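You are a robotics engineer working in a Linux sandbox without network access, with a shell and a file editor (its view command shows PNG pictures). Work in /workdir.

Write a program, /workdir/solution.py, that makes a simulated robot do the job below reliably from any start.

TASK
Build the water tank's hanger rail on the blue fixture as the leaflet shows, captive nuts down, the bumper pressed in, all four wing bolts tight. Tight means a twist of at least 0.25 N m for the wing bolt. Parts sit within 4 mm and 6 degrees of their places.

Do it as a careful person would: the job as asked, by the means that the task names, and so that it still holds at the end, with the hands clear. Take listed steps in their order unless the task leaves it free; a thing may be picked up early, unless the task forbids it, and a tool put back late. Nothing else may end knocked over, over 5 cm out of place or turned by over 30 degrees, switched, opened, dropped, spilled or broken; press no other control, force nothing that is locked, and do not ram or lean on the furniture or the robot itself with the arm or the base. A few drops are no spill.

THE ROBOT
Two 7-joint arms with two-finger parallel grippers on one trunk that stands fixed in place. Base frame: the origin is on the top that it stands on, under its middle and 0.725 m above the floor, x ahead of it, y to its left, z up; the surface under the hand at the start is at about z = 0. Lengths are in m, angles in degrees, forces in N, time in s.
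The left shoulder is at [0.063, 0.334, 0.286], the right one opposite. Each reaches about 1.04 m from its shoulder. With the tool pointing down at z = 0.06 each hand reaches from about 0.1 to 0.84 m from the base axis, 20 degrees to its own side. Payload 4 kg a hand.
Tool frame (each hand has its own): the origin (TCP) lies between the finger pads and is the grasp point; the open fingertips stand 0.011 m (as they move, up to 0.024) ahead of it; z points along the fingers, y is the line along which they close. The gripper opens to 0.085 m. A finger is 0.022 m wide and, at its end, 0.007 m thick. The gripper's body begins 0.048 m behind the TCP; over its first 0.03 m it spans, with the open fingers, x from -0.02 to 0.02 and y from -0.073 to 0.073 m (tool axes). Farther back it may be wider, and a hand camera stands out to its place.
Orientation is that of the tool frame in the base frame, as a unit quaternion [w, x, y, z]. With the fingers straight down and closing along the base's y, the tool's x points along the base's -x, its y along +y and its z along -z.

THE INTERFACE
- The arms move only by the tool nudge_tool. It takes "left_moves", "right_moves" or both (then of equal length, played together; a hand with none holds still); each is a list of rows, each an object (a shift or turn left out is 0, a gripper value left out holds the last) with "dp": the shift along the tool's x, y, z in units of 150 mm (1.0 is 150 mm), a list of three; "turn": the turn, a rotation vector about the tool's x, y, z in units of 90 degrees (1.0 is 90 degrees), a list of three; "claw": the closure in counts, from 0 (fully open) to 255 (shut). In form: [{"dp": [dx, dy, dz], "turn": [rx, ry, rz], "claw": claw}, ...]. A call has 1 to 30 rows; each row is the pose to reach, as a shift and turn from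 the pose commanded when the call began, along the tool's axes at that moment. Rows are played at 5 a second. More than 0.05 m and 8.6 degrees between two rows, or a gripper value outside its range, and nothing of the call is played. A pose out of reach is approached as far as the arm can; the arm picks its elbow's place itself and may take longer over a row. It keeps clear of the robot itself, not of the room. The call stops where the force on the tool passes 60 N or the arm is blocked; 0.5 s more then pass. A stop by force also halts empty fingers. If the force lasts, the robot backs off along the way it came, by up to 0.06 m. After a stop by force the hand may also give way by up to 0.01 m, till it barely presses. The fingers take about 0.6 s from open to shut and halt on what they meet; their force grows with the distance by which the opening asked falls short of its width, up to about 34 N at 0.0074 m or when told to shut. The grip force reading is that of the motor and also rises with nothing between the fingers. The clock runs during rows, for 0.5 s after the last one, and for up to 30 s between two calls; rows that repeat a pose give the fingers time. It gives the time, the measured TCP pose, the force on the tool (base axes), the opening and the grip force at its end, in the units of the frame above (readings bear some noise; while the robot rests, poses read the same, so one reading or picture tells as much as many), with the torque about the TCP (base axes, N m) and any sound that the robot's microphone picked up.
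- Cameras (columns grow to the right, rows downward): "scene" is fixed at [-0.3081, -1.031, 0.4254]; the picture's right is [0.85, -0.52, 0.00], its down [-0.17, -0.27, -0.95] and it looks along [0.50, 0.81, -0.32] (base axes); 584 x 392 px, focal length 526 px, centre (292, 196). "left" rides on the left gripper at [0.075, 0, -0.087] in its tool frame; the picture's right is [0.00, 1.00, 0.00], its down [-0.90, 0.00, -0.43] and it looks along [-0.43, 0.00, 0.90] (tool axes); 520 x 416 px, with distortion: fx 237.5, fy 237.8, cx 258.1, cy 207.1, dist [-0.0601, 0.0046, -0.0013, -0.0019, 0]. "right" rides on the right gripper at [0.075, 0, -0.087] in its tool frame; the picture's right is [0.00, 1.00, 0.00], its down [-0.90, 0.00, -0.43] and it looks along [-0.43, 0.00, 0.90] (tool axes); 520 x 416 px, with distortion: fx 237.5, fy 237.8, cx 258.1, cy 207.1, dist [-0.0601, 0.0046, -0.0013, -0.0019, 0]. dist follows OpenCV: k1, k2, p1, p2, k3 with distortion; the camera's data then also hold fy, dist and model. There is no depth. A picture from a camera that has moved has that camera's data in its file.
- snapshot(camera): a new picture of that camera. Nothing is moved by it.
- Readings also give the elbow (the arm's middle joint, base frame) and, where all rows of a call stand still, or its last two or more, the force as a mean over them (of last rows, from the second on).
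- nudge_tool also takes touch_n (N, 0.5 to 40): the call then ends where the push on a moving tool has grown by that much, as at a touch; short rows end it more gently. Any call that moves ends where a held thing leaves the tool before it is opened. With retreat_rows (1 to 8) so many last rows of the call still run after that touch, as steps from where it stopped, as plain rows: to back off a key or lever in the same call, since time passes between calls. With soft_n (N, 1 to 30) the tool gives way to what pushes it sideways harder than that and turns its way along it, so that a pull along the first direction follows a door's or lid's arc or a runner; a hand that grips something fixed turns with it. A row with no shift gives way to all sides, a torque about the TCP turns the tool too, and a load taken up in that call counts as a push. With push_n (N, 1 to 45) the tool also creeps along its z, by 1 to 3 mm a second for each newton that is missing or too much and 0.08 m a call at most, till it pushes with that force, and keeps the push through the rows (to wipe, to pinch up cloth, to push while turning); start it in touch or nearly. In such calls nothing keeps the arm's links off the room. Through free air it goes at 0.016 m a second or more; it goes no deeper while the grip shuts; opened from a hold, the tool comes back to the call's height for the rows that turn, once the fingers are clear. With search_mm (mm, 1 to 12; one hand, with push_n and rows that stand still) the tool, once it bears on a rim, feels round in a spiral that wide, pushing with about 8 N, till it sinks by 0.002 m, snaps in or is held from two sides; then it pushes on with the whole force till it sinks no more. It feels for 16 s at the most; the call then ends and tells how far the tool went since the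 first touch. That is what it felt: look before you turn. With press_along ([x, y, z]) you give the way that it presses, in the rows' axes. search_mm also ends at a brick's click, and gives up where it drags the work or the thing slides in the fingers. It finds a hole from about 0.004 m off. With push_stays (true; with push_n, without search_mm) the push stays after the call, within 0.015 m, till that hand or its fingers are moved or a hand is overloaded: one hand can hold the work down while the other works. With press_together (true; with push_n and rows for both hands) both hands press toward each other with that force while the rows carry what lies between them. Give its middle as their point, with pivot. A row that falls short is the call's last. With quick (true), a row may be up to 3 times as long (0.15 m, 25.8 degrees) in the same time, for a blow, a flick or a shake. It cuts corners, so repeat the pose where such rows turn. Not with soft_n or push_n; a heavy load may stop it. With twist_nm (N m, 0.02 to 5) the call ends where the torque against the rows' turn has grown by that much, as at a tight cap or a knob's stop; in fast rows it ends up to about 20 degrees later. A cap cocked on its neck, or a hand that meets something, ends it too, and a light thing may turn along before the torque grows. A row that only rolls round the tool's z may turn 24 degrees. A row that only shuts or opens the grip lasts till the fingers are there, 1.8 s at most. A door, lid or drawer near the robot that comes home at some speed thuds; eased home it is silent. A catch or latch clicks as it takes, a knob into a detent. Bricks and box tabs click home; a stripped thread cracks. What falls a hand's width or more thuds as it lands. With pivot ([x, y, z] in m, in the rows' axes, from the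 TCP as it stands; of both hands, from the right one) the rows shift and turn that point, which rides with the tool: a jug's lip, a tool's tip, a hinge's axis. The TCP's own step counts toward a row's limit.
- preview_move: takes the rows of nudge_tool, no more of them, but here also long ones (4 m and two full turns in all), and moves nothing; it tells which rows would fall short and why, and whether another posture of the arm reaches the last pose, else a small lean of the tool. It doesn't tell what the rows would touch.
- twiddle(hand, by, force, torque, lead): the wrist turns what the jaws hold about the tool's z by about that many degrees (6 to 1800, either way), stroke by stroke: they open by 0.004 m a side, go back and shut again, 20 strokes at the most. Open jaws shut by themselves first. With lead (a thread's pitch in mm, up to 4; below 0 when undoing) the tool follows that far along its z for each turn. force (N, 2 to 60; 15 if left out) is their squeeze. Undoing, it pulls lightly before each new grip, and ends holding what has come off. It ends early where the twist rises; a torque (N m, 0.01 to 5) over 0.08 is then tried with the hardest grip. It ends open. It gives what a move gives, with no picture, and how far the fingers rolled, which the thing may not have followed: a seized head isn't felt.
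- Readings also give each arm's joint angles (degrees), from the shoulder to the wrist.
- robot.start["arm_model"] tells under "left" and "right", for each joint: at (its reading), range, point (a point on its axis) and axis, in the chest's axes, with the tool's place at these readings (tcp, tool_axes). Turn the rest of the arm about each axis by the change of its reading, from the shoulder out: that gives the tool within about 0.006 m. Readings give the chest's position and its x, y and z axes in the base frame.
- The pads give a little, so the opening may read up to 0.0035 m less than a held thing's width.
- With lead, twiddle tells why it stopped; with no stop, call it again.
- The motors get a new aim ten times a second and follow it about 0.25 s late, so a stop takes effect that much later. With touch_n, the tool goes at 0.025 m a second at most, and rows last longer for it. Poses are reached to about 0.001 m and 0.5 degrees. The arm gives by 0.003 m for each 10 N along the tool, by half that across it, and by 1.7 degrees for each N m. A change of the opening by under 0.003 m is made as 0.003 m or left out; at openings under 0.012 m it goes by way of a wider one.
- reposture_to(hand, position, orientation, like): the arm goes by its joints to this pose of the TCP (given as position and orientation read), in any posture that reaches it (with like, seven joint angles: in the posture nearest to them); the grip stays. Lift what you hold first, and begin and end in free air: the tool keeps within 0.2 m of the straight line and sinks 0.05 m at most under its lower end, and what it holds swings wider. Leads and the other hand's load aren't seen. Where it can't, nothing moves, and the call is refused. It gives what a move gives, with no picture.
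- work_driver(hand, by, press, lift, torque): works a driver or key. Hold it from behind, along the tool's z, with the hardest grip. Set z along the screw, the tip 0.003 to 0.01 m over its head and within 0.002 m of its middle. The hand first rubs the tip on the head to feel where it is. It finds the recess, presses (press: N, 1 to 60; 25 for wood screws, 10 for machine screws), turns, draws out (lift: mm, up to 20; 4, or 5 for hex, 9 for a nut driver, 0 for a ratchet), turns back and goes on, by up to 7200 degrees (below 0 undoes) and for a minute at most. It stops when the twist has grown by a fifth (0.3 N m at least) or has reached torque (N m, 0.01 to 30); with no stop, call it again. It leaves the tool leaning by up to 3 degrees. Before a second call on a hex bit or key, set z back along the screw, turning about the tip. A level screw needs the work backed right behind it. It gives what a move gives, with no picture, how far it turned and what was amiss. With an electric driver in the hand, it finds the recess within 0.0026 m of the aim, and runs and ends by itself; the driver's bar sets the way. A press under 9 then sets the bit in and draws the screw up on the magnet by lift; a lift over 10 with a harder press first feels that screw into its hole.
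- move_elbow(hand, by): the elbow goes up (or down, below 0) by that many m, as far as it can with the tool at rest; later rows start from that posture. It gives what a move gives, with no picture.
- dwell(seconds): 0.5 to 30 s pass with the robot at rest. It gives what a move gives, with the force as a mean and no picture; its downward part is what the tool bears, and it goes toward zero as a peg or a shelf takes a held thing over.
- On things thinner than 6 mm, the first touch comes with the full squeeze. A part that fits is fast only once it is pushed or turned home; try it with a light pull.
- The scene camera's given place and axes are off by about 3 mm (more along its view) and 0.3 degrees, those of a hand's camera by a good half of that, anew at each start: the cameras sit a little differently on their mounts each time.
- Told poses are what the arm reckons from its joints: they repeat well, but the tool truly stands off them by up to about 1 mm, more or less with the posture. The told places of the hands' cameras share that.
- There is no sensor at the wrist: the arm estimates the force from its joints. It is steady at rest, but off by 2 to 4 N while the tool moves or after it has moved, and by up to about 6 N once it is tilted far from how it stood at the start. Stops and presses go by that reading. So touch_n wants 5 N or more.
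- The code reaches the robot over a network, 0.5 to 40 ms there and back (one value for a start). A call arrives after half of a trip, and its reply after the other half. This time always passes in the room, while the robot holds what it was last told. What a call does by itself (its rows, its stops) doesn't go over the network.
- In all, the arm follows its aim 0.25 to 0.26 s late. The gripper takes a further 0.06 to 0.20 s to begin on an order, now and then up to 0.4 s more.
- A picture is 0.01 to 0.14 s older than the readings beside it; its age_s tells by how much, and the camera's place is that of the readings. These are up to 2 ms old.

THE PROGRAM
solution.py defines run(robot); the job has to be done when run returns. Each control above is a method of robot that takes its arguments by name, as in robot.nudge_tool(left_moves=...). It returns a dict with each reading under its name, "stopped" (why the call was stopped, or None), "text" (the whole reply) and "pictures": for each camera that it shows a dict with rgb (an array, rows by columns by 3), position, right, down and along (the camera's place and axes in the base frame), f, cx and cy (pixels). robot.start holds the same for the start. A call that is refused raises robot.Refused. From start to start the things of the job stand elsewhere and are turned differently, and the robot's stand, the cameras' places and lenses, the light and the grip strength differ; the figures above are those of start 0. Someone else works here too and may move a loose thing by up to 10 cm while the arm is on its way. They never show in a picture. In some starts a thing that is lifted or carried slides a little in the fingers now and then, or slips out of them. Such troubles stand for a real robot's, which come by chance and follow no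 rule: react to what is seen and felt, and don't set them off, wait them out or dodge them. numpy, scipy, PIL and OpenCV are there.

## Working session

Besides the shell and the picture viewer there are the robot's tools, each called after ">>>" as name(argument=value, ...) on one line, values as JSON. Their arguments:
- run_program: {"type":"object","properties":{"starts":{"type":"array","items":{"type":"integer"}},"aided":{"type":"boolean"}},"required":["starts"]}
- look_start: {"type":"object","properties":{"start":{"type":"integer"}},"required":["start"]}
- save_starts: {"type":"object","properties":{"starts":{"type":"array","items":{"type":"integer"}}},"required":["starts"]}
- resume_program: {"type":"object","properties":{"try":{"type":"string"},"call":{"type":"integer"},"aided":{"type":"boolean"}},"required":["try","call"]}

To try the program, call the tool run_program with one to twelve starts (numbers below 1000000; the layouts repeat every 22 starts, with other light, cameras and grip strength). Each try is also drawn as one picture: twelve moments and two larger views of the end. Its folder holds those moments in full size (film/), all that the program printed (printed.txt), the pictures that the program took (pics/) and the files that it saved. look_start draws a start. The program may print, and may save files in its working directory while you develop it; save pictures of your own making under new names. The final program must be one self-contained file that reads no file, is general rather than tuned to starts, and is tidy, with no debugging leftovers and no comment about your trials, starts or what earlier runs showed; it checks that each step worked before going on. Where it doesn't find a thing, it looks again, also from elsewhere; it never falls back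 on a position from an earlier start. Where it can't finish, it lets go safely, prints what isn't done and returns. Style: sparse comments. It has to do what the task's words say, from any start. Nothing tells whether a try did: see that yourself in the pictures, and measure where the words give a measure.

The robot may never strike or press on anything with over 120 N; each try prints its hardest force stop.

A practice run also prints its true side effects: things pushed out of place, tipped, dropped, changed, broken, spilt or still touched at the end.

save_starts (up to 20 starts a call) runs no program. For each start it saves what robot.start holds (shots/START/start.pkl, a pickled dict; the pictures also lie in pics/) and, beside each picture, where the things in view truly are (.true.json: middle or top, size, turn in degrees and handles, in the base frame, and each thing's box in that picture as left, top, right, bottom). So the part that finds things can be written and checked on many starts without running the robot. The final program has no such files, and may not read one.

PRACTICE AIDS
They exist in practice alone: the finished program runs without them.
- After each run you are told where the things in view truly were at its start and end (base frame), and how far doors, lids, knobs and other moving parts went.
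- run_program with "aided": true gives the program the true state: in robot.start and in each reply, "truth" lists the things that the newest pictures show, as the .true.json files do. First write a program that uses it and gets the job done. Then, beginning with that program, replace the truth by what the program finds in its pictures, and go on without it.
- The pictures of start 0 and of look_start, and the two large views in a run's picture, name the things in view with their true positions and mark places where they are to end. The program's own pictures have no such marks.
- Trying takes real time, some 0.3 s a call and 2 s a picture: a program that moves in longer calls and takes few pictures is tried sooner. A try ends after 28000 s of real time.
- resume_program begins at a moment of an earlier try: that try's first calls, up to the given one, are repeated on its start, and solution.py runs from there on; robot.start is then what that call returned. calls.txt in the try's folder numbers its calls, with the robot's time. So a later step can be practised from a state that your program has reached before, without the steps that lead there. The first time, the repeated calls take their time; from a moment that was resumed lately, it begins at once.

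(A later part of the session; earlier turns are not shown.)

```bash
cd /workdir; cat dev/shapes.py dev/debug.py; sed -n 1,279p dev/plan.py
```

```text
# ---------------------------------------------------------------- shapes
# An edge sample is four rows: its place, the normals of the two faces that meet
# there, and a flag for rims, which count also where they are no outline.

def samples(places, first, second, rim=False):
    places = np.array(places, float) / 1000
    return np.stack(np.broadcast_arrays(places, first, second, np.full(3, float(rim))), 1)


def prism(outline, z0, z1, step=3.0, rim=False):
    """Edges of an upright prism whose outline (mm) runs counter-clockwise."""
    points = np.array(outline, float)
    sides = np.roll(points, -1, 0) - points
    lengths = np.linalg.norm(sides, axis=1)
    normals = np.c_[sides[:, 1], -sides[:, 0], 0 * lengths] / lengths[:, None]
    heights = np.arange(z0 + step / 2, z1, step)
    out = []
    for k, (p, side, length) in enumerate(zip(points, sides, lengths)):
        n = max(1, round(length / step))
        xy = p + (np.arange(n)[:, None] + 0.5) / n * side
        out += [samples(np.c_[xy, np.full(n, z1)], UP, normals[k], rim),
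                samples(np.c_[xy, np.full(n, z0)], -UP, normals[k]),
                samples(np.c_[np.tile(p, (len(heights), 1)), heights], normals[k - 1], normals[k])]
    return np.concatenate(out)


def slab(x, y, z0, z1, step=3.0, rim=False):
    return prism([(x, y), (-x, y), (-x, -y), (x, -y)], z0, z1, step, rim)


def circle(r, n, x=0.0, y=0.0):
    a = np.arange(n) * 2 * np.pi / n
    return np.c_[x + r * np.cos(a), y + r * np.sin(a)]


def hole(x, y, r, z0, z1):
    """A hole that is seen through; one with no depth stands for a dark hole's rim."""
    edges = prism(circle(r, int(8 + 2 * r), x, y)[::-1], z0, z1, 100, z0 == z1)
    return edges[edges[:, 1, 2] > 0] if z0 == z1 else edges


def lathe(profile, n=32, rim=False):
    """Edges of a turned solid; its profile (r, z in mm) runs from the bottom to the top."""
    profile = np.array(profile, float)
    along = np.diff(profile, axis=0)
    faces = np.vstack([(0, -1), along[:, ::-1] * (1, -1) / np.linalg.norm(along, axis=1)[:, None], (0, 1)])

    def spun(rz, shift=0.0):
        a = (np.arange(n) + shift) * 2 * np.pi / n
        return np.c_[rz[0] * np.cos(a), rz[0] * np.sin(a), np.full(n, rz[1])]

    out = []
    for k, point in enumerate(profile):
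        cap, side = sorted(faces[k:k + 2], key=lambda f: -abs(f[1]))
        out.append(samples(spun(point), spun(cap), spun(side), rim and k == len(profile) - 1))
    for point, side, face in zip(profile, along, faces[1:]):
        count = round(np.linalg.norm(side) / 2)
        out += [samples(spun(point + (k + 0.5) / count * side), spun(face, -0.5), spun(face, 0.5))
                for k in range(count)]
    return np.concatenate(out)


def placed(T, edges):
    out = edges.copy()
    out[:, :3] = edges[:, :3] @ T[:3, :3].T
    out[:, 0] += T[:3, 3]
    return out


def ramp(value, low, high):
    return np.clip((value - low) / (high - low), 0, 1)


def tint(rgb, hue, spread, least):
    """How well colours agree with a hue (degrees) of at least some strength."""
    u, v = rgb[..., 0] - rgb[..., 1], rgb[..., 1] - rgb[..., 2]
    off = np.abs(wrap(np.degrees(np.arctan2(v, u)) - hue))
    return ramp(off, 1.4 * spread, 0.7 * spread) * ramp(chroma(rgb), 0.6 * least, 1.2 * least)


def chroma(rgb):
    return (rgb.max(-1) - rgb.min(-1)) / (rgb.mean(-1) + 0.08)


COLOURS = {
    'blue': lambda rgb: tint(rgb, -117, 30, 0.25),
    'red': lambda rgb: tint(rgb, 6, 16, 0.3),
    'brass': lambda rgb: tint(rgb, 85, 22, 0.25),
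    'wood': lambda rgb: tint(rgb, 50, 14, 0.25),
    'black': lambda rgb: ramp(rgb.max(-1), 0.52, 0.36) * ramp(chroma(rgb), 0.45, 0.3),
    'grey': lambda rgb: ramp(chroma(rgb), 0.36, 0.2),
    'ivory': lambda rgb: ramp(chroma(rgb), 0.36, 0.2) * ramp(rgb.mean(-1), 0.35, 0.55),
}


class Kind:
    """A kind of thing. Its frame lies in the face that it is seated on, x along its length."""

    def __init__(self, name, colour, edges, boxes, face, holes=(), rest=0.0, period=180, least=0.75):
        self.name, self.colour, self.edges, self.boxes = name, COLOURS[colour], np.concatenate(edges), boxes
        self.face, self.holes, self.rest, self.period, self.least = face, holes, rest / 1000, period, least
        points = np.concatenate([corners(B, half) for B, half in boxes])
        self.middle, self.half = (points.max(0) + points.min(0)) / 2, np.ptp(points, axis=0) / 2

    def lowest(self, T):
        return (self.edges[:, 0] @ T[2, :3]).min() + T[2, 3]


FLIP = pose(R=turn('x', 180))
NESTS = (-135, -45, 45, 135)
SLOTS = (-81, -27, 27, 81)
PINS = ((-102, -11), (-78, 11), (78, -11), (102, 11))
STRIP_HOLES = ((-45, 0, 7.7), (45, 0, 7.7), (-12, -11, 3.7), (12, 11, 3.7))
RAIL_HOLES = [(x, 0, 6) for x in NESTS] + [(x, y, 3.25) for x, y in PINS] + [(0, 0, 4.2)]
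WING = [(6, 4), (12, 7), (17, 12), (19.5, 18), (18.5, 23), (14.5, 25), (10.5, 23.5), (7, 18.5), (4.5, 14)]
WING_EDGES = placed(pose(R=turn('x', 90)), prism(WING, -2.2, 2.2, 2))

FIXTURE = Kind('fixture', 'blue',
               [slab(190, 45, 0, 6, 5)] + [hole(x, 0, 10.25, 38, 38) for x in NESTS],
               [box((-190, 190), (-45, 45), (0, 6)), box((-172, 172), (-17, 17), (0, 41))]
               + [box((x - 3, x + 3), (y - 3, y + 3), (0, 68)) for x, y in PINS], (190, 45, 6))
RACK = Kind('rack', 'wood', [slab(85, 70, 0, 5)],
            [box((-85, 85), (-70, 70), (0, 6))]
            + [box((x - 3.5, x + 3.5), (-66, 66), (0, 25)) for x in (-65, -25, 25, 65)], (85, 70, 10), least=0.5)
BOARD = Kind('board', 'wood', [slab(99, 54, 0, 30)], [box((-99, 99), (-54, 54), (0, 30))], (99, 54, 30))
BLOCK = Kind('block', 'wood', [slab(22.5, 22.5, 0, 16)], [box((-23, 23), (-23, 23), (0, 16))],
             (22.5, 22.5, 16), [(0, 0, 13)], period=90)
CARTONS = [Kind('carton', 'wood', [slab(x, 75, 0, 100, 6)], [box((-x, x), (-75, 75), (0, 100))], (x, 75, 100))
           for x in (110, 130)]
EASEL = pose((0, 0, 0.003), turn('x', 60))
LEAFLET = Kind('leaflet', 'ivory', [placed(EASEL @ pose((0, 0.149, 0)), slab(210, 149, -3, 0, 6))],
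               moved(EASEL, [box((-216, 216), (0, 305), (-60, 5))]), None)
PLATE = Kind('plate', 'grey',
             [slab(29, 20, 0, 5, 2, True), hole(0, 0, 5, 5, 5), placed(FLIP, hole(0, 0, 4.6, 12.5, 12.5)),
              placed(FLIP, lathe([(8.3, 5), (8.3, 12.5)], 20))],
             [box((-29, 29), (-20, 20), (0, 5)), box((-9, 9), (-9, 9), (-12.5, 0))], (29, 20, 5), rest=25, least=0.55)
RAIL = Kind('rail', 'red', [slab(170, 25, -15, 1.5, 4)] + [hole(*h, 3, 3) for h in RAIL_HOLES],
            [box((-170, 170), (-25, 25), (-15, 3))], (170, 25, 3), rest=15)
BUMPER = Kind('bumper', 'black',
              [lathe([(12, 0), (12, 11), (7.5, 15)]), placed(FLIP, lathe([(3.9, 0.5), (3.9, 5.3)], 16))],
              [box((-12, 12), (-12, 12), (0, 15)), box((-4, 4), (-4, 4), (-5, 0))], (12, None, 10),
              rest=16, period=0)
PAD, SQUEEZED_PAD = (Kind('pad', 'black', [slab(66, y, 0, 8)] + [hole(*h, 0, 8) for h in STRIP_HOLES[:2]],
                          [box((-66, 66), (-20, 20), (0, 8))], (66, 20, 8), STRIP_HOLES[:2]) for y in (20, 19.3))
BRACKET = Kind('bracket', 'brass',
               [slab(66, 20, 0, 4), slab(2, 20, 5, 34)] + [hole(*h, 0, 4) for h in STRIP_HOLES],
               [box((-66, 66), (-20, 20), (0, 4)), box((-2, 2), (-20, 20), (4, 34))], (66, 20, 4), STRIP_HOLES[:2])
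BUSH = Kind('bush', 'ivory',
            [prism(circle(12, 32), 0, 9, 2, True), hole(0, 0, 5.5, 9, 9), placed(FLIP, hole(0, 0, 5.5, 10, 10)),
             placed(FLIP, lathe([(7.5, 1), (7.5, 10)], 24))],
            [box((-12, 12), (-12, 12), (0, 9)), box((-7.5, 7.5), (-7.5, 7.5), (-10, 0))], (12, None, 9),
            [(0, 0, 5.5)], rest=30, period=0)
BOLT = Kind('wing bolt', 'grey',
            [lathe([(4, -35), (4, -1)]), lathe([(8.8, 0), (7, 14.5)], rim=True), WING_EDGES,
             placed(flat(0, 0, 0, 180), WING_EDGES)],
            [box((-19.5, 19.5), (-2.5, 2.5), (4, 25)), box((-9.5, 9.5), (-9.5, 9.5), (0, 13)),
             box((-4, 4), (-4, 4), (-35, 0))], (19.5, 3, 20), rest=41)


# ---- development only
import pickle, os, time, traceback
LOG = []
TRUTHS = []
REAL = []
OUT = []
_print = print
def print(*a):
    OUT.append(' '.join(map(str, a)))
STATE = {'calls': 0, 'reply': None}
def fmt(T): return '(%.1f %.1f %.1f|%.1f t%.1f)' % (*(T[:3, 3] * 1000), yaw_of(T), tilt_of(T))
def diff(A, B):
    return 'd(%.1f %.1f %.1f|%.1f %.1f %.1f)' % (*((B - A)[:3, 3] * 1000), *np.degrees(rotvec(B[:3, :3] @ A[:3, :3].T)))
def truth_near(kind, T):
    c = [t for t in (STATE.get('truth') or []) if kind.name in t['name']]
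    if not c: return ''
    mid = np.array([corners(B, h) for B, h in kind.boxes]).reshape(-1, 3)
    mid = apply(T, (mid.min(0) + mid.max(0)) / 2)
    t = min(c, key=lambda t: np.linalg.norm(np.array(t['centre']) - mid))
    return 'truth-est[%.1f %.1f %.1f y%.0f t%d]' % (*((np.array(t['centre']) - mid) * 1000), wrap(t['yaw'] - yaw_of(T), 180), t['tilt'])
def note(what, *a):
    if what == 'refit':
        s = '%s %s %s met %.2f n%d %s' % (a[0].kind.name, fmt(a[1]), diff(a[0].T, a[1]), a[2], a[3], truth_near(a[0].kind, a[1]))
        LOG[-1]['fits'].append((a[0].kind.name, a[1]))
    elif what in ('suspect', 'found'):
        s = '%s %s met %.2f views %d %s' % (a[0].name, fmt(a[1]), a[2], a[3], truth_near(a[0], a[1]))
        for l in LOG[-a[3]:]: l['fits'].append((a[0].name, a[1]))
    elif what == 'held':
        s = '%s %s met %.2f %s' % (a[0].kind.name, diff(a[3], a[1]), a[2], truth_near(a[0].kind, a[3]))
        LOG[-1]['fits'].append((a[0].kind.name, a[1]))
    elif what in ('plan', 'relay'):
        p = a[1]
        s = '%s %s lean %.0f grip %.0f from %s to %s cost %.1f' % (a[0].kind.name, p.arm.name, p.lean, p.grip.width * 1000, fmt(a[0].T), fmt(p.goal), p.cost)
    else:
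        s = ' '.join(fmt(x) if isinstance(x, np.ndarray) and x.shape == (4, 4) else '%.4f' % x if isinstance(x, float) else str(x) for x in a)
    print('* [c%d p%d] %s %s' % (STATE['calls'], len(LOG) - 1, what, s))
class Spy:
    def __init__(s, robot): s.r = robot; s.start = robot.start; s.Refused = robot.Refused
    def __getattr__(s, name):
        f = getattr(s.r, name)
        def call(**k):
            STATE['calls'] += 1; t0 = time.time()
            try: r = f(**k)
            except s.Refused as e:
                STATE['calls'] -= 1; print('  c%d %s REFUSED %s' % (STATE['calls'], name, e)); raise
            REAL.append((STATE['calls'], name, r.get('clock'), time.time() - t0))
            if r.get('truth'):
                STATE['truth'] = r['truth']; TRUTHS.append((STATE['calls'], r['truth']))
            if 'heard' in r and 'keys' not in STATE: STATE['keys'] = 1; print('  heard key', repr(r['heard']))
            if name in ('snapshot', 'preview_move'): return r
            h = k.get('hand') or ('left' if 'left_moves' in k else 'right' if 'right_moves' in k else None)
            if h:
                opts = {a: (np.round(b, 2).tolist() if not isinstance(b, (str, bool)) else b) for a, b in k.items() if a not in ('left_moves', 'right_moves', 'hand', 'position', 'orientation', 'like', 'press_along')}
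                extra = [l for l in r['text'].split('\n') if l.strip() and not l.startswith(('left_', 'right_', 'clock', 'chest', 'left joints', 'right joints'))]
                print('  c%d t%.0f %s %s %s p%s f%s m%s w%.1f g%.0f %s %s' % (STATE['calls'], r['clock'], name[:5], h[0], opts or '', np.round(np.array(r[h + '_position']) * 1000, 1).tolist(), np.round(r[h + '_ft_force'], 0).tolist(), np.round(r[h + '_torque'], 2).tolist(), r[h + '_grip_width'] * 1000, r[h + '_grasp_force'], 'STOP ' + r['stopped'].split('; the commanded')[0] if r['stopped'] else '', '|'.join(l for l in extra if not l.startswith(('stopped in', 'stops so')))[:300]))
            return r
        return call
def _look(self):
    r = self.robot.snapshot(camera=self.name)
    picture = r['pictures'][self.name]
    view = View(picture, self)
    LOG.append(dict(cam=self.name, picture=picture, tool=self.tool, width=self.width, q=self.joints, mount=self.mount, white=self.white, load=self.load, truth=r.get('truth'), fits=[], call=STATE['calls']))
    return view
Arm.look = _look
KINDS = [FIXTURE, RACK, BOARD, BLOCK, *CARTONS, LEAFLET, PLATE, RAIL, BUMPER, PAD, BRACKET, BUSH, BOLT]
POINTS = {}
def checkpoint(cell):
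    POINTS[STATE['calls']] = dict(things=[(KINDS.index(t.kind), {k: v for k, v in vars(t).items() if k not in ('kind', 'slots')}, [(KINDS.index(p), x, y) for p, x, y in t.slots]) for t in cell.things],
        settled=cell.settled, reviewed=[KINDS.index(k) for k in cell.reviewed], arms=[dict(mount=a.mount, white=a.white, parked=a.parked, rest=a.rest) for a in cell.arms], model=cell.robot.start['arm_model'], reply={k: v for k, v in cell.reply.items() if k != 'pictures'})
    POINTS[STATE['calls']] = copy.deepcopy(POINTS[STATE['calls']])
    print('* checkpoint', STATE['calls'])
def restore(robot, folder, call):
    P = pickle.load(open('/workdir/runs/%s/points.pkl' % folder, 'rb'))[call]
    robot.start = {**P['reply'], **robot.start, 'arm_model': P['model']}
    STATE['calls'] = call
    cell = Cell(robot)
    for k, d, slots in P['things']:
        t = Thing(KINDS[k], d['T']); vars(t).update(d); cell.things.append(t); t.slots = [(KINDS[p], x, y) for p, x, y in slots]
    cell.fixture = cell.of(FIXTURE)[0]
    cell.settled = P.get('settled', False); cell.reviewed = {KINDS[k] for k in P.get('reviewed', [])}
    for a, d in zip(cell.arms, P['arms']): vars(a).update(d)
    return cell
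_run = run
RESUME = None
def resumed(cell):
    try: build(cell)
    except (Stuck, Trouble) as why: print('Stopped:', why)
    for action, arm in itertools.product((let_go, Arm.park), cell.arms): action(arm)
    print(left_undone(cell))
def run(robot):
    robot = Spy(robot)
    try:
        if RESUME: resumed(restore(robot, *RESUME))
        else: _run(robot)
    except Exception:
        print(traceback.format_exc())
    finally:
        _print(([o for o in OUT if o.startswith('Stopped')] + OUT[-1:])[0][-160:])
        open('out.txt', 'w').write('\n'.join(OUT) + '\n')
        pickle.dump(LOG, open('log.pkl', 'wb')); pickle.dump(POINTS, open('points.pkl', 'wb')); pickle.dump(TRUTHS, open('truths.pkl', 'wb')); pickle.dump(REAL, open('real.pkl', 'wb'))


# ---------------------------------------------------------------- planning

CLUTTER = 0.105
HOVER = 0.045
OVER_WINGS = 0.029
SWEEP, HOOKS = 0.048, 0.083
SLOT, PLAY, CATCH = 0.014, 23, 75
LEANS = (0, 12, -12, 22, -22, 30, -30, 37, -37, 44, -44, 52, -52, 60, -60)
ROUND = tuple(range(0, 360, 15))


class Thing:
    """A thing on the table: where it is thought to be, and how far the work on it has come."""

    def __init__(self, kind, T):
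        self.kind, self.T, self.seen = kind, T, T[:3, 3]
        self.seated = self.started = self.finished = False
        self.lost = self.strayed = self.trusted = self.proud = False
        self.slots, self.failed, self.misses = [], [], []
        self.twist = 0.0

    @property
    def middle(self):
        return apply(self.T, self.kind.middle)

    @property
    def boxes(self):
        return [] if self.lost else moved(self.T, self.kind.boxes)


class Grip:
    """A way to hold a part: across `width`, between two heights of it (mm), the camera toward a heading.

    The heights count in `frame`; fingers that come from the side pass the middle by `deep`.
    """

    def __init__(self, width, low, high, headings=(0, 180), cost=0.0, along=0.0, frame=np.eye(4), deep=0.0):
        self.width, self.low, self.high, self.along = width / 1000, low / 1000, high / 1000, along / 1000
        self.headings, self.cost, self.frame, self.deep = headings, cost, frame, deep / 1000
        self.wide, self.loose = self.width + 0.016, max(0.014, self.width + 0.009)

    def tool(self, heading, lean):
        """The tool in the part's frame, with the pads' touch centred on the part."""
        R = pointing_down(heading, lean)
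        x, z = np.meshgrid(np.linspace(-0.011, 0.011, 23), tip_ahead(self.width) - np.linspace(0, 0.037, 38))
        pad = np.c_[x.ravel(), np.zeros(x.size), z.ravel()] @ R.T
        lift = self.low - pad[:, 2].min()
        touch = pad[pad[:, 2] + lift <= self.high].mean(0)
        if abs(lean) > 60:
            ahead = R[:, 2] * (1, 1, 0) / np.linalg.norm(R[:2, 2])
            touch += ahead * (((pad - touch) @ ahead).max() - self.deep)
        return self.frame @ pose((self.along - touch[0], -touch[1], lift), R)


GRIPS = {PLATE: [Grip(40, -5, 5), Grip(58, -2, 5, (90, 270), cost=3), Grip(40, 0, 5, cost=4)],
         RAIL: [Grip(50, -12, 3, cost=abs(x) / 8, along=x) for x in (0, 20, -20)],
         BUMPER: [Grip(24, 1.5, 12, ROUND)],
         PAD: [Grip(40, 1.5, 8, cost=abs(x) / 8, along=x) for x in (0, 25, -25)],
         BRACKET: [Grip(4, 14, 34, (90, 270))],
         BUSH: [Grip(24, 1.5, 9, ROUND)],
         BOLT: [Grip(4.4, 15.5, 25)]}


def end_grips(width, low, high, reach):
    """Grips near the ends of a long part that lies upside down."""
    return [Grip(width, low, high, along=x, frame=FLIP) for x in (reach, -reach)]


# Grips for a part that lies the wrong way up; they leave room for the other hand.
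UNDER_GRIPS = {PLATE: [Grip(40, -3.5, 0, frame=FLIP, deep=20), Grip(58, -3.5, 0, (90, 270), frame=FLIP, deep=12),
                       Grip(16.6, 5, 12.5, ROUND, cost=2, frame=FLIP, deep=7)],
               RAIL: end_grips(50, -1.5, 15, 55), PAD: end_grips(40, -6.5, 0, 45), BRACKET: end_grips(40, -5, 0, 45),
               BUMPER: [Grip(8, 0.8, 5, ROUND, frame=FLIP, deep=7)],
               BUSH: [Grip(15, 1.5, 10, ROUND, frame=FLIP, deep=5)],
               BOLT: [Grip(8, 2.5, 35, ROUND, frame=FLIP, deep=4)]}

Plan = collections.namedtuple('Plan', 'thing arm grip lean hold start goal end cost')


def way_up(tool):
    """The steepest way along which open fingers come off a part."""
    way = UP - tool[2, 1] * tool[:3, 1]
    return way / np.linalg.norm(way)


def best_stance(arm, tools, width, obstacles, near, costs=0.0):
    """Of these tool poses the best one that the arm can come down to: (cost, index, posture above it)."""
    steep = np.array([T[2, 2] < -0.45 and abs(T[2, 1]) < 0.65 for T in tools])
    if not steep.any():
        return None
    q, usable = arm.postures(tools)
    usable &= steep[:, None]
    cost = (np.abs(q - near).max(2) / 150 + ramp(arm.chain.slack(q), 30, 6) + ramp(np.abs(q[..., 4]), 70, 125)
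            + np.reshape(costs + np.array([6 * T[2, 1] ** 2 for T in tools]), (-1, 1)))
    if usable.any():
        usable[usable] = arm.clearance(q[usable], obstacles, width, [], alone=True) >= 0
    for k in np.argsort(np.where(usable, cost, np.inf), axis=None)[:usable.sum()]:
        i, j = divmod(k, 2)
        top = max(0.09, 0.148 - tools[i][2, 3])
        steps = [z * way_up(tools[i]) for z in (0.01, 0.022)] + [z * UP for z in (HOVER, 0.07, top)]
        path = arm.follow(q[i, j], [shifted(tools[i], step) for step in steps])
        if path is not None and arm.clearance(path, obstacles, width, [], alone=True).min() >= 0:
            return cost[i, j], i, path[-1]
    return None


def plan_pick(thing, source, arm, grip, lean, obstacles):
    up = (source @ grip.frame)[2]
    level = math.degrees(math.atan2(up[1], up[0])) if grip.headings is ROUND and abs(up[2]) < 0.99 else 0
    holds = [grip.tool(level + heading, lean) for heading in grip.headings]
    pick = best_stance(arm, [source @ G for G in holds], grip.wide, obstacles, arm.joints)
    if not pick:
        return None
    cost = pick[0] + grip.cost + 4 * thing.failed.count((arm.name, lean))
    return Plan(thing, arm, grip, lean, holds[pick[1]], pick[2], None, None, cost)


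def plan_pinch(cell, thing):
    """The most upright way to grip a part where it lies, or None."""
    obstacles = cell.obstacles(thing)
    for lean in LEANS:
        plans = [plan_pick(thing, thing.T, arm, grip, lean, obstacles)
                 for grip in GRIPS[thing.kind] for arm in cell.arms]
        if any(plans):
            return min(filter(None, plans), key=lambda plan: plan.cost)
    return None


def plan_put(pick, goal, obstacles):
    kind = pick.thing.kind
    ways = [goal @ flat(0, 0, 0, yaw) for yaw in ((0, 180) if kind.period and kind is not BOLT else ROUND)]
    put = best_stance(pick.arm, [T @ pick.hold for T in ways], pick.grip.loose, obstacles, pick.start)
    return put and pick._replace(goal=ways[put[1]], end=put[2], cost=pick.cost + put[0] + (pick.lean / 20) ** 2)


def plan_moves(cell, thing, goals, source=None, arms=None, helper=()):
    """For each goal the easiest way to take a thing from `source` and set it down there, or None."""
    source = thing.T if source is None else source
    obstacles = cell.obstacles(thing)
    best = [None] * len(goals)
    for lean, grip, arm in itertools.product(LEANS, GRIPS[thing.kind], arms or cell.arms):
        wanted = [k for k, plan in enumerate(best) if not plan or plan.cost > grip.cost + (lean / 20) ** 2 + 0.3]
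        if not wanted or thing.kind is PAD and abs(lean) > 40:
            continue
        pick = plan_pick(thing, source, arm, grip, lean, obstacles + list(helper))
        for k in wanted if pick else ():
            plan = plan_put(pick, goals[k], obstacles)
            if plan and (not best[k] or plan.cost < best[k].cost):
                best[k] = plan
    return best


def plan_direct(cell, things, goals):
    """Match parts to places; of the moves that can be made, the hardest comes first."""
    plans = [plan_moves(cell, thing, goals) for thing in things]
    pairs = zip(*linear_sum_assignment([[plan.cost if plan else 100 for plan in row] for row in plans]))
    return max((plans[i][j] for i, j in pairs if plans[i][j]), key=lambda plan: plan.cost, default=None)


def plan_relay(cell, thing, goals):
    """A move to a spare place, from where the part can be taken on to one of the goals."""
    plans = [plan for plan in plan_moves(cell, thing, cell.spare_places(thing)) if plan]
    for plan in sorted(plans, key=lambda plan: plan.cost)[:10]:
        if any(plan_moves(cell, thing, goals, plan.goal)):
            return plan
    return None


def under_picks(cell, thing, source):
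    """The ways to take a part that lies overturned at `source`."""
    obstacles = cell.obstacles(thing)
    picks = (plan_pick(thing, source, arm, grip, lean, obstacles) for arm in cell.arms
             for grip in UNDER_GRIPS[thing.kind] for lean in LEANS + (70, -70, 80, -80, 90, -90) * bool(grip.deep))
    return filter(None, picks if tilt_of(source) > 35 else ())


def plan_hand_over(cell, thing, goals):
    """One hand takes an overturned part and holds it upright for the other: (the first pick, the move on)."""
    picks = sorted(under_picks(cell, thing, thing.T), key=lambda p: p.cost + 4 * (1 + (thing.T @ p.hold)[2, 2]))
    tools = [pose((x, y, z), pointing_down(yaw, lean * side)) for x, y, z, yaw, lean, side in itertools.product(
        (0.27, 0.37), (0, 0.15, -0.15), (0.24, 0.33), range(0, 360, 30), (45, 60, 75, 90, 105, 120, 135), (1, -1))]
    reach = {arm: arm.postures(tools) for arm in {pick.arm for pick in picks}}
    for pick in picks:
        arm, (q, usable) = pick.arm, reach[pick.arm]
        places = [T @ inv(pick.hold) for T in tools]
        tilts = np.array([[tilt_of(T)] for T in places])
        strain = ramp(arm.chain.slack(q), 30, 6) + np.abs(q[..., 4]) / 120
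        cost = np.where(usable & (tilts < 80), strain + tilts / 30, 99)
        tries = 0
        for k in np.argsort(cost, axis=None)[:(cost < 99).sum()]:
            i, j = divmod(k, 2)
            load = moved(inv(pick.hold), thing.kind.boxes)
            if tries == 8 or arm.clearance(q[i, j], cell.room() + [cell.slab], pick.grip.wide, load)[0] < 0.015:
                continue
            tries += 1
            for ends in (goals, cell.spare_places(thing)):
                plans = plan_moves(cell, thing, ends, places[i], [arm.other], arm.boxes(q[i, j], pick.grip.width))
                if any(plans):
                    return pick._replace(goal=places[i], end=q[i, j]), min(filter(None, plans), key=lambda p: p.cost)
    return None, None


Draw = collections.namedtuple('Draw', 'thing arm width tool start shift')


def tips_behind(thing, way):
    """Openings and tool poses that put the fingertips behind a part that is to go this way."""
    points = apply(thing.T, thing.kind.edges[:, 0]) - thing.middle
    height = thing.T[2, 3] + thing.kind.face[2] / 1000 if tilt_of(thing.T) < 5 else 1.6 * thing.middle[2]
    widths = (0.06, 0.03) if np.ptp(points @ np.cross(UP, way)) > 0.1 else (0.014, 0)
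    for width, lean, side in itertools.product(widths, (0, 12, 22, 30, 37), (0, 180)):
        R = pointing_down(math.degrees(math.atan2(way[1], way[0])) + side, lean if side else -lean)
        slant = math.radians(lean)
        tip = R @ (0, 0, tip_ahead(width)) + 0.011 * (way * math.cos(slant) - UP * math.sin(slant))
        back = 0.0025 + 0.55 * height * math.tan(slant) - (points @ way).min()
        yield width, pose(thing.middle * (1, 1, 0) - back * way + 0.45 * height * UP - tip, R)


def tips_in_holes(thing):
    """The opening and tool poses that hook a corner of each fingertip into one of a strip's large holes."""
    if thing.kind in (RAIL, PAD, BRACKET) and tilt_of(thing.T) < 5:
        for lean, side in itertools.product((30, -30, 22, -22, 15, -15), (90, 270)):
            R = pointing_down(yaw_of(thing.T) + side, lean)
            corner = R @ (-0.011 * np.sign(R[2, 0]), 0, tip_ahead(HOOKS))
            slant = R[:, 2] * (1, 1, 0)
            sine = np.linalg.norm(slant)
            sunk = 0.008 * ((sine - 0.5 / sine) * slant + sine * R[2, 2] * UP)
            yield HOOKS, pose(apply(thing.T, (0, 0, thing.kind.face[2] / 1000)) + sunk - corner, R)


def slides(cell, thing, goals):
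    """Free straight ways over the table, as (length, direction), to where a part can be gripped."""
    small = bool(cell.slots(thing.kind))
    settled = thing.T if small or tilt_of(thing.T) > 170 else flat(*thing.middle[:2], thing.kind.rest, yaw_of(thing.T))
    headings = (90, 270, 0, 180) + (45, 135, 225, 315) * small
    for far, heading in itertools.product((0.03, 0.05, 0.08, 0.12, 0.04, 0.02, 0.012), headings):
        way = turn('z', yaw_of(thing.T) + heading)[:, 0]
        there = shifted(settled, far * way)
        passed = [Thing(thing.kind, shifted(thing.T, by * way)) for by in np.arange(far + 0.01, 0.02, -0.02)]
        if (cell.free(passed[0], thing) and all(cell.free(step, thing, -0.001) for step in passed)
                and (any(plan_moves(cell, thing, goals, there)) or any(under_picks(cell, thing, there)))):
            yield far, way


def plan_draw(cell, thing, goals):
    """Slide a part to where it can be gripped: pushed from behind or, with no room for that, drawn by its holes."""
    if thing.kind.lowest(thing.T) > 0.004:
        return None
    obstacles = cell.obstacles(thing)
    for hooked, ways in zip((False, True), itertools.tee(slides(cell, thing, goals))):
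        for far, way in ways:
            shift = (far + 0.005) * way
            tips = tips_in_holes(thing) if hooked else tips_behind(thing, way)
            for (width, tool), arm in itertools.product(tips, cell.arms):
                stance = best_stance(arm, [tool], width, obstacles, arm.joints)
                if stance and best_stance(arm, [shifted(tool, shift)], width, obstacles, stance[2]):
                    return Draw(thing, arm, width, tool, stance[2], shift)
    return None


def plan_strokes(cell, bolt):
    """For long clockwise strokes over a bolt: the arm, its first heading, how far it can turn, a posture above."""
    yaws, obstacles, choices = np.arange(360, 0, -3), cell.obstacles(bolt), []
    hold = GRIPS[BOLT][0].tool(0, 0)
    tools = [flat(*bolt.T[:2, 3], z, yaw) @ hold for z in (0.08 + OVER_WINGS, 0.07) for yaw in yaws]
    for arm in cell.arms:
        postures, usable = arm.postures(tools)
        for q, free in zip(postures.swapaxes(0, 1), usable.T):
            if free.any():
                free[free] = arm.clearance(q[free], obstacles, SWEEP, [], alone=True) > -0.002
            for k, yaw in enumerate(yaws):
                window = (k + np.arange(75)) % len(yaws)
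                count = np.append(free.reshape(2, -1).all(0)[window], False).argmin()
                if count > 61:
                    score = count + arm.chain.slack(q[window[:count]]).min() / 15
                    choices.append((score, arm, yaw, 3 * (count - 1), q[window[43]]))
    return choices and max(choices, key=lambda choice: choice[0])[1:]
```

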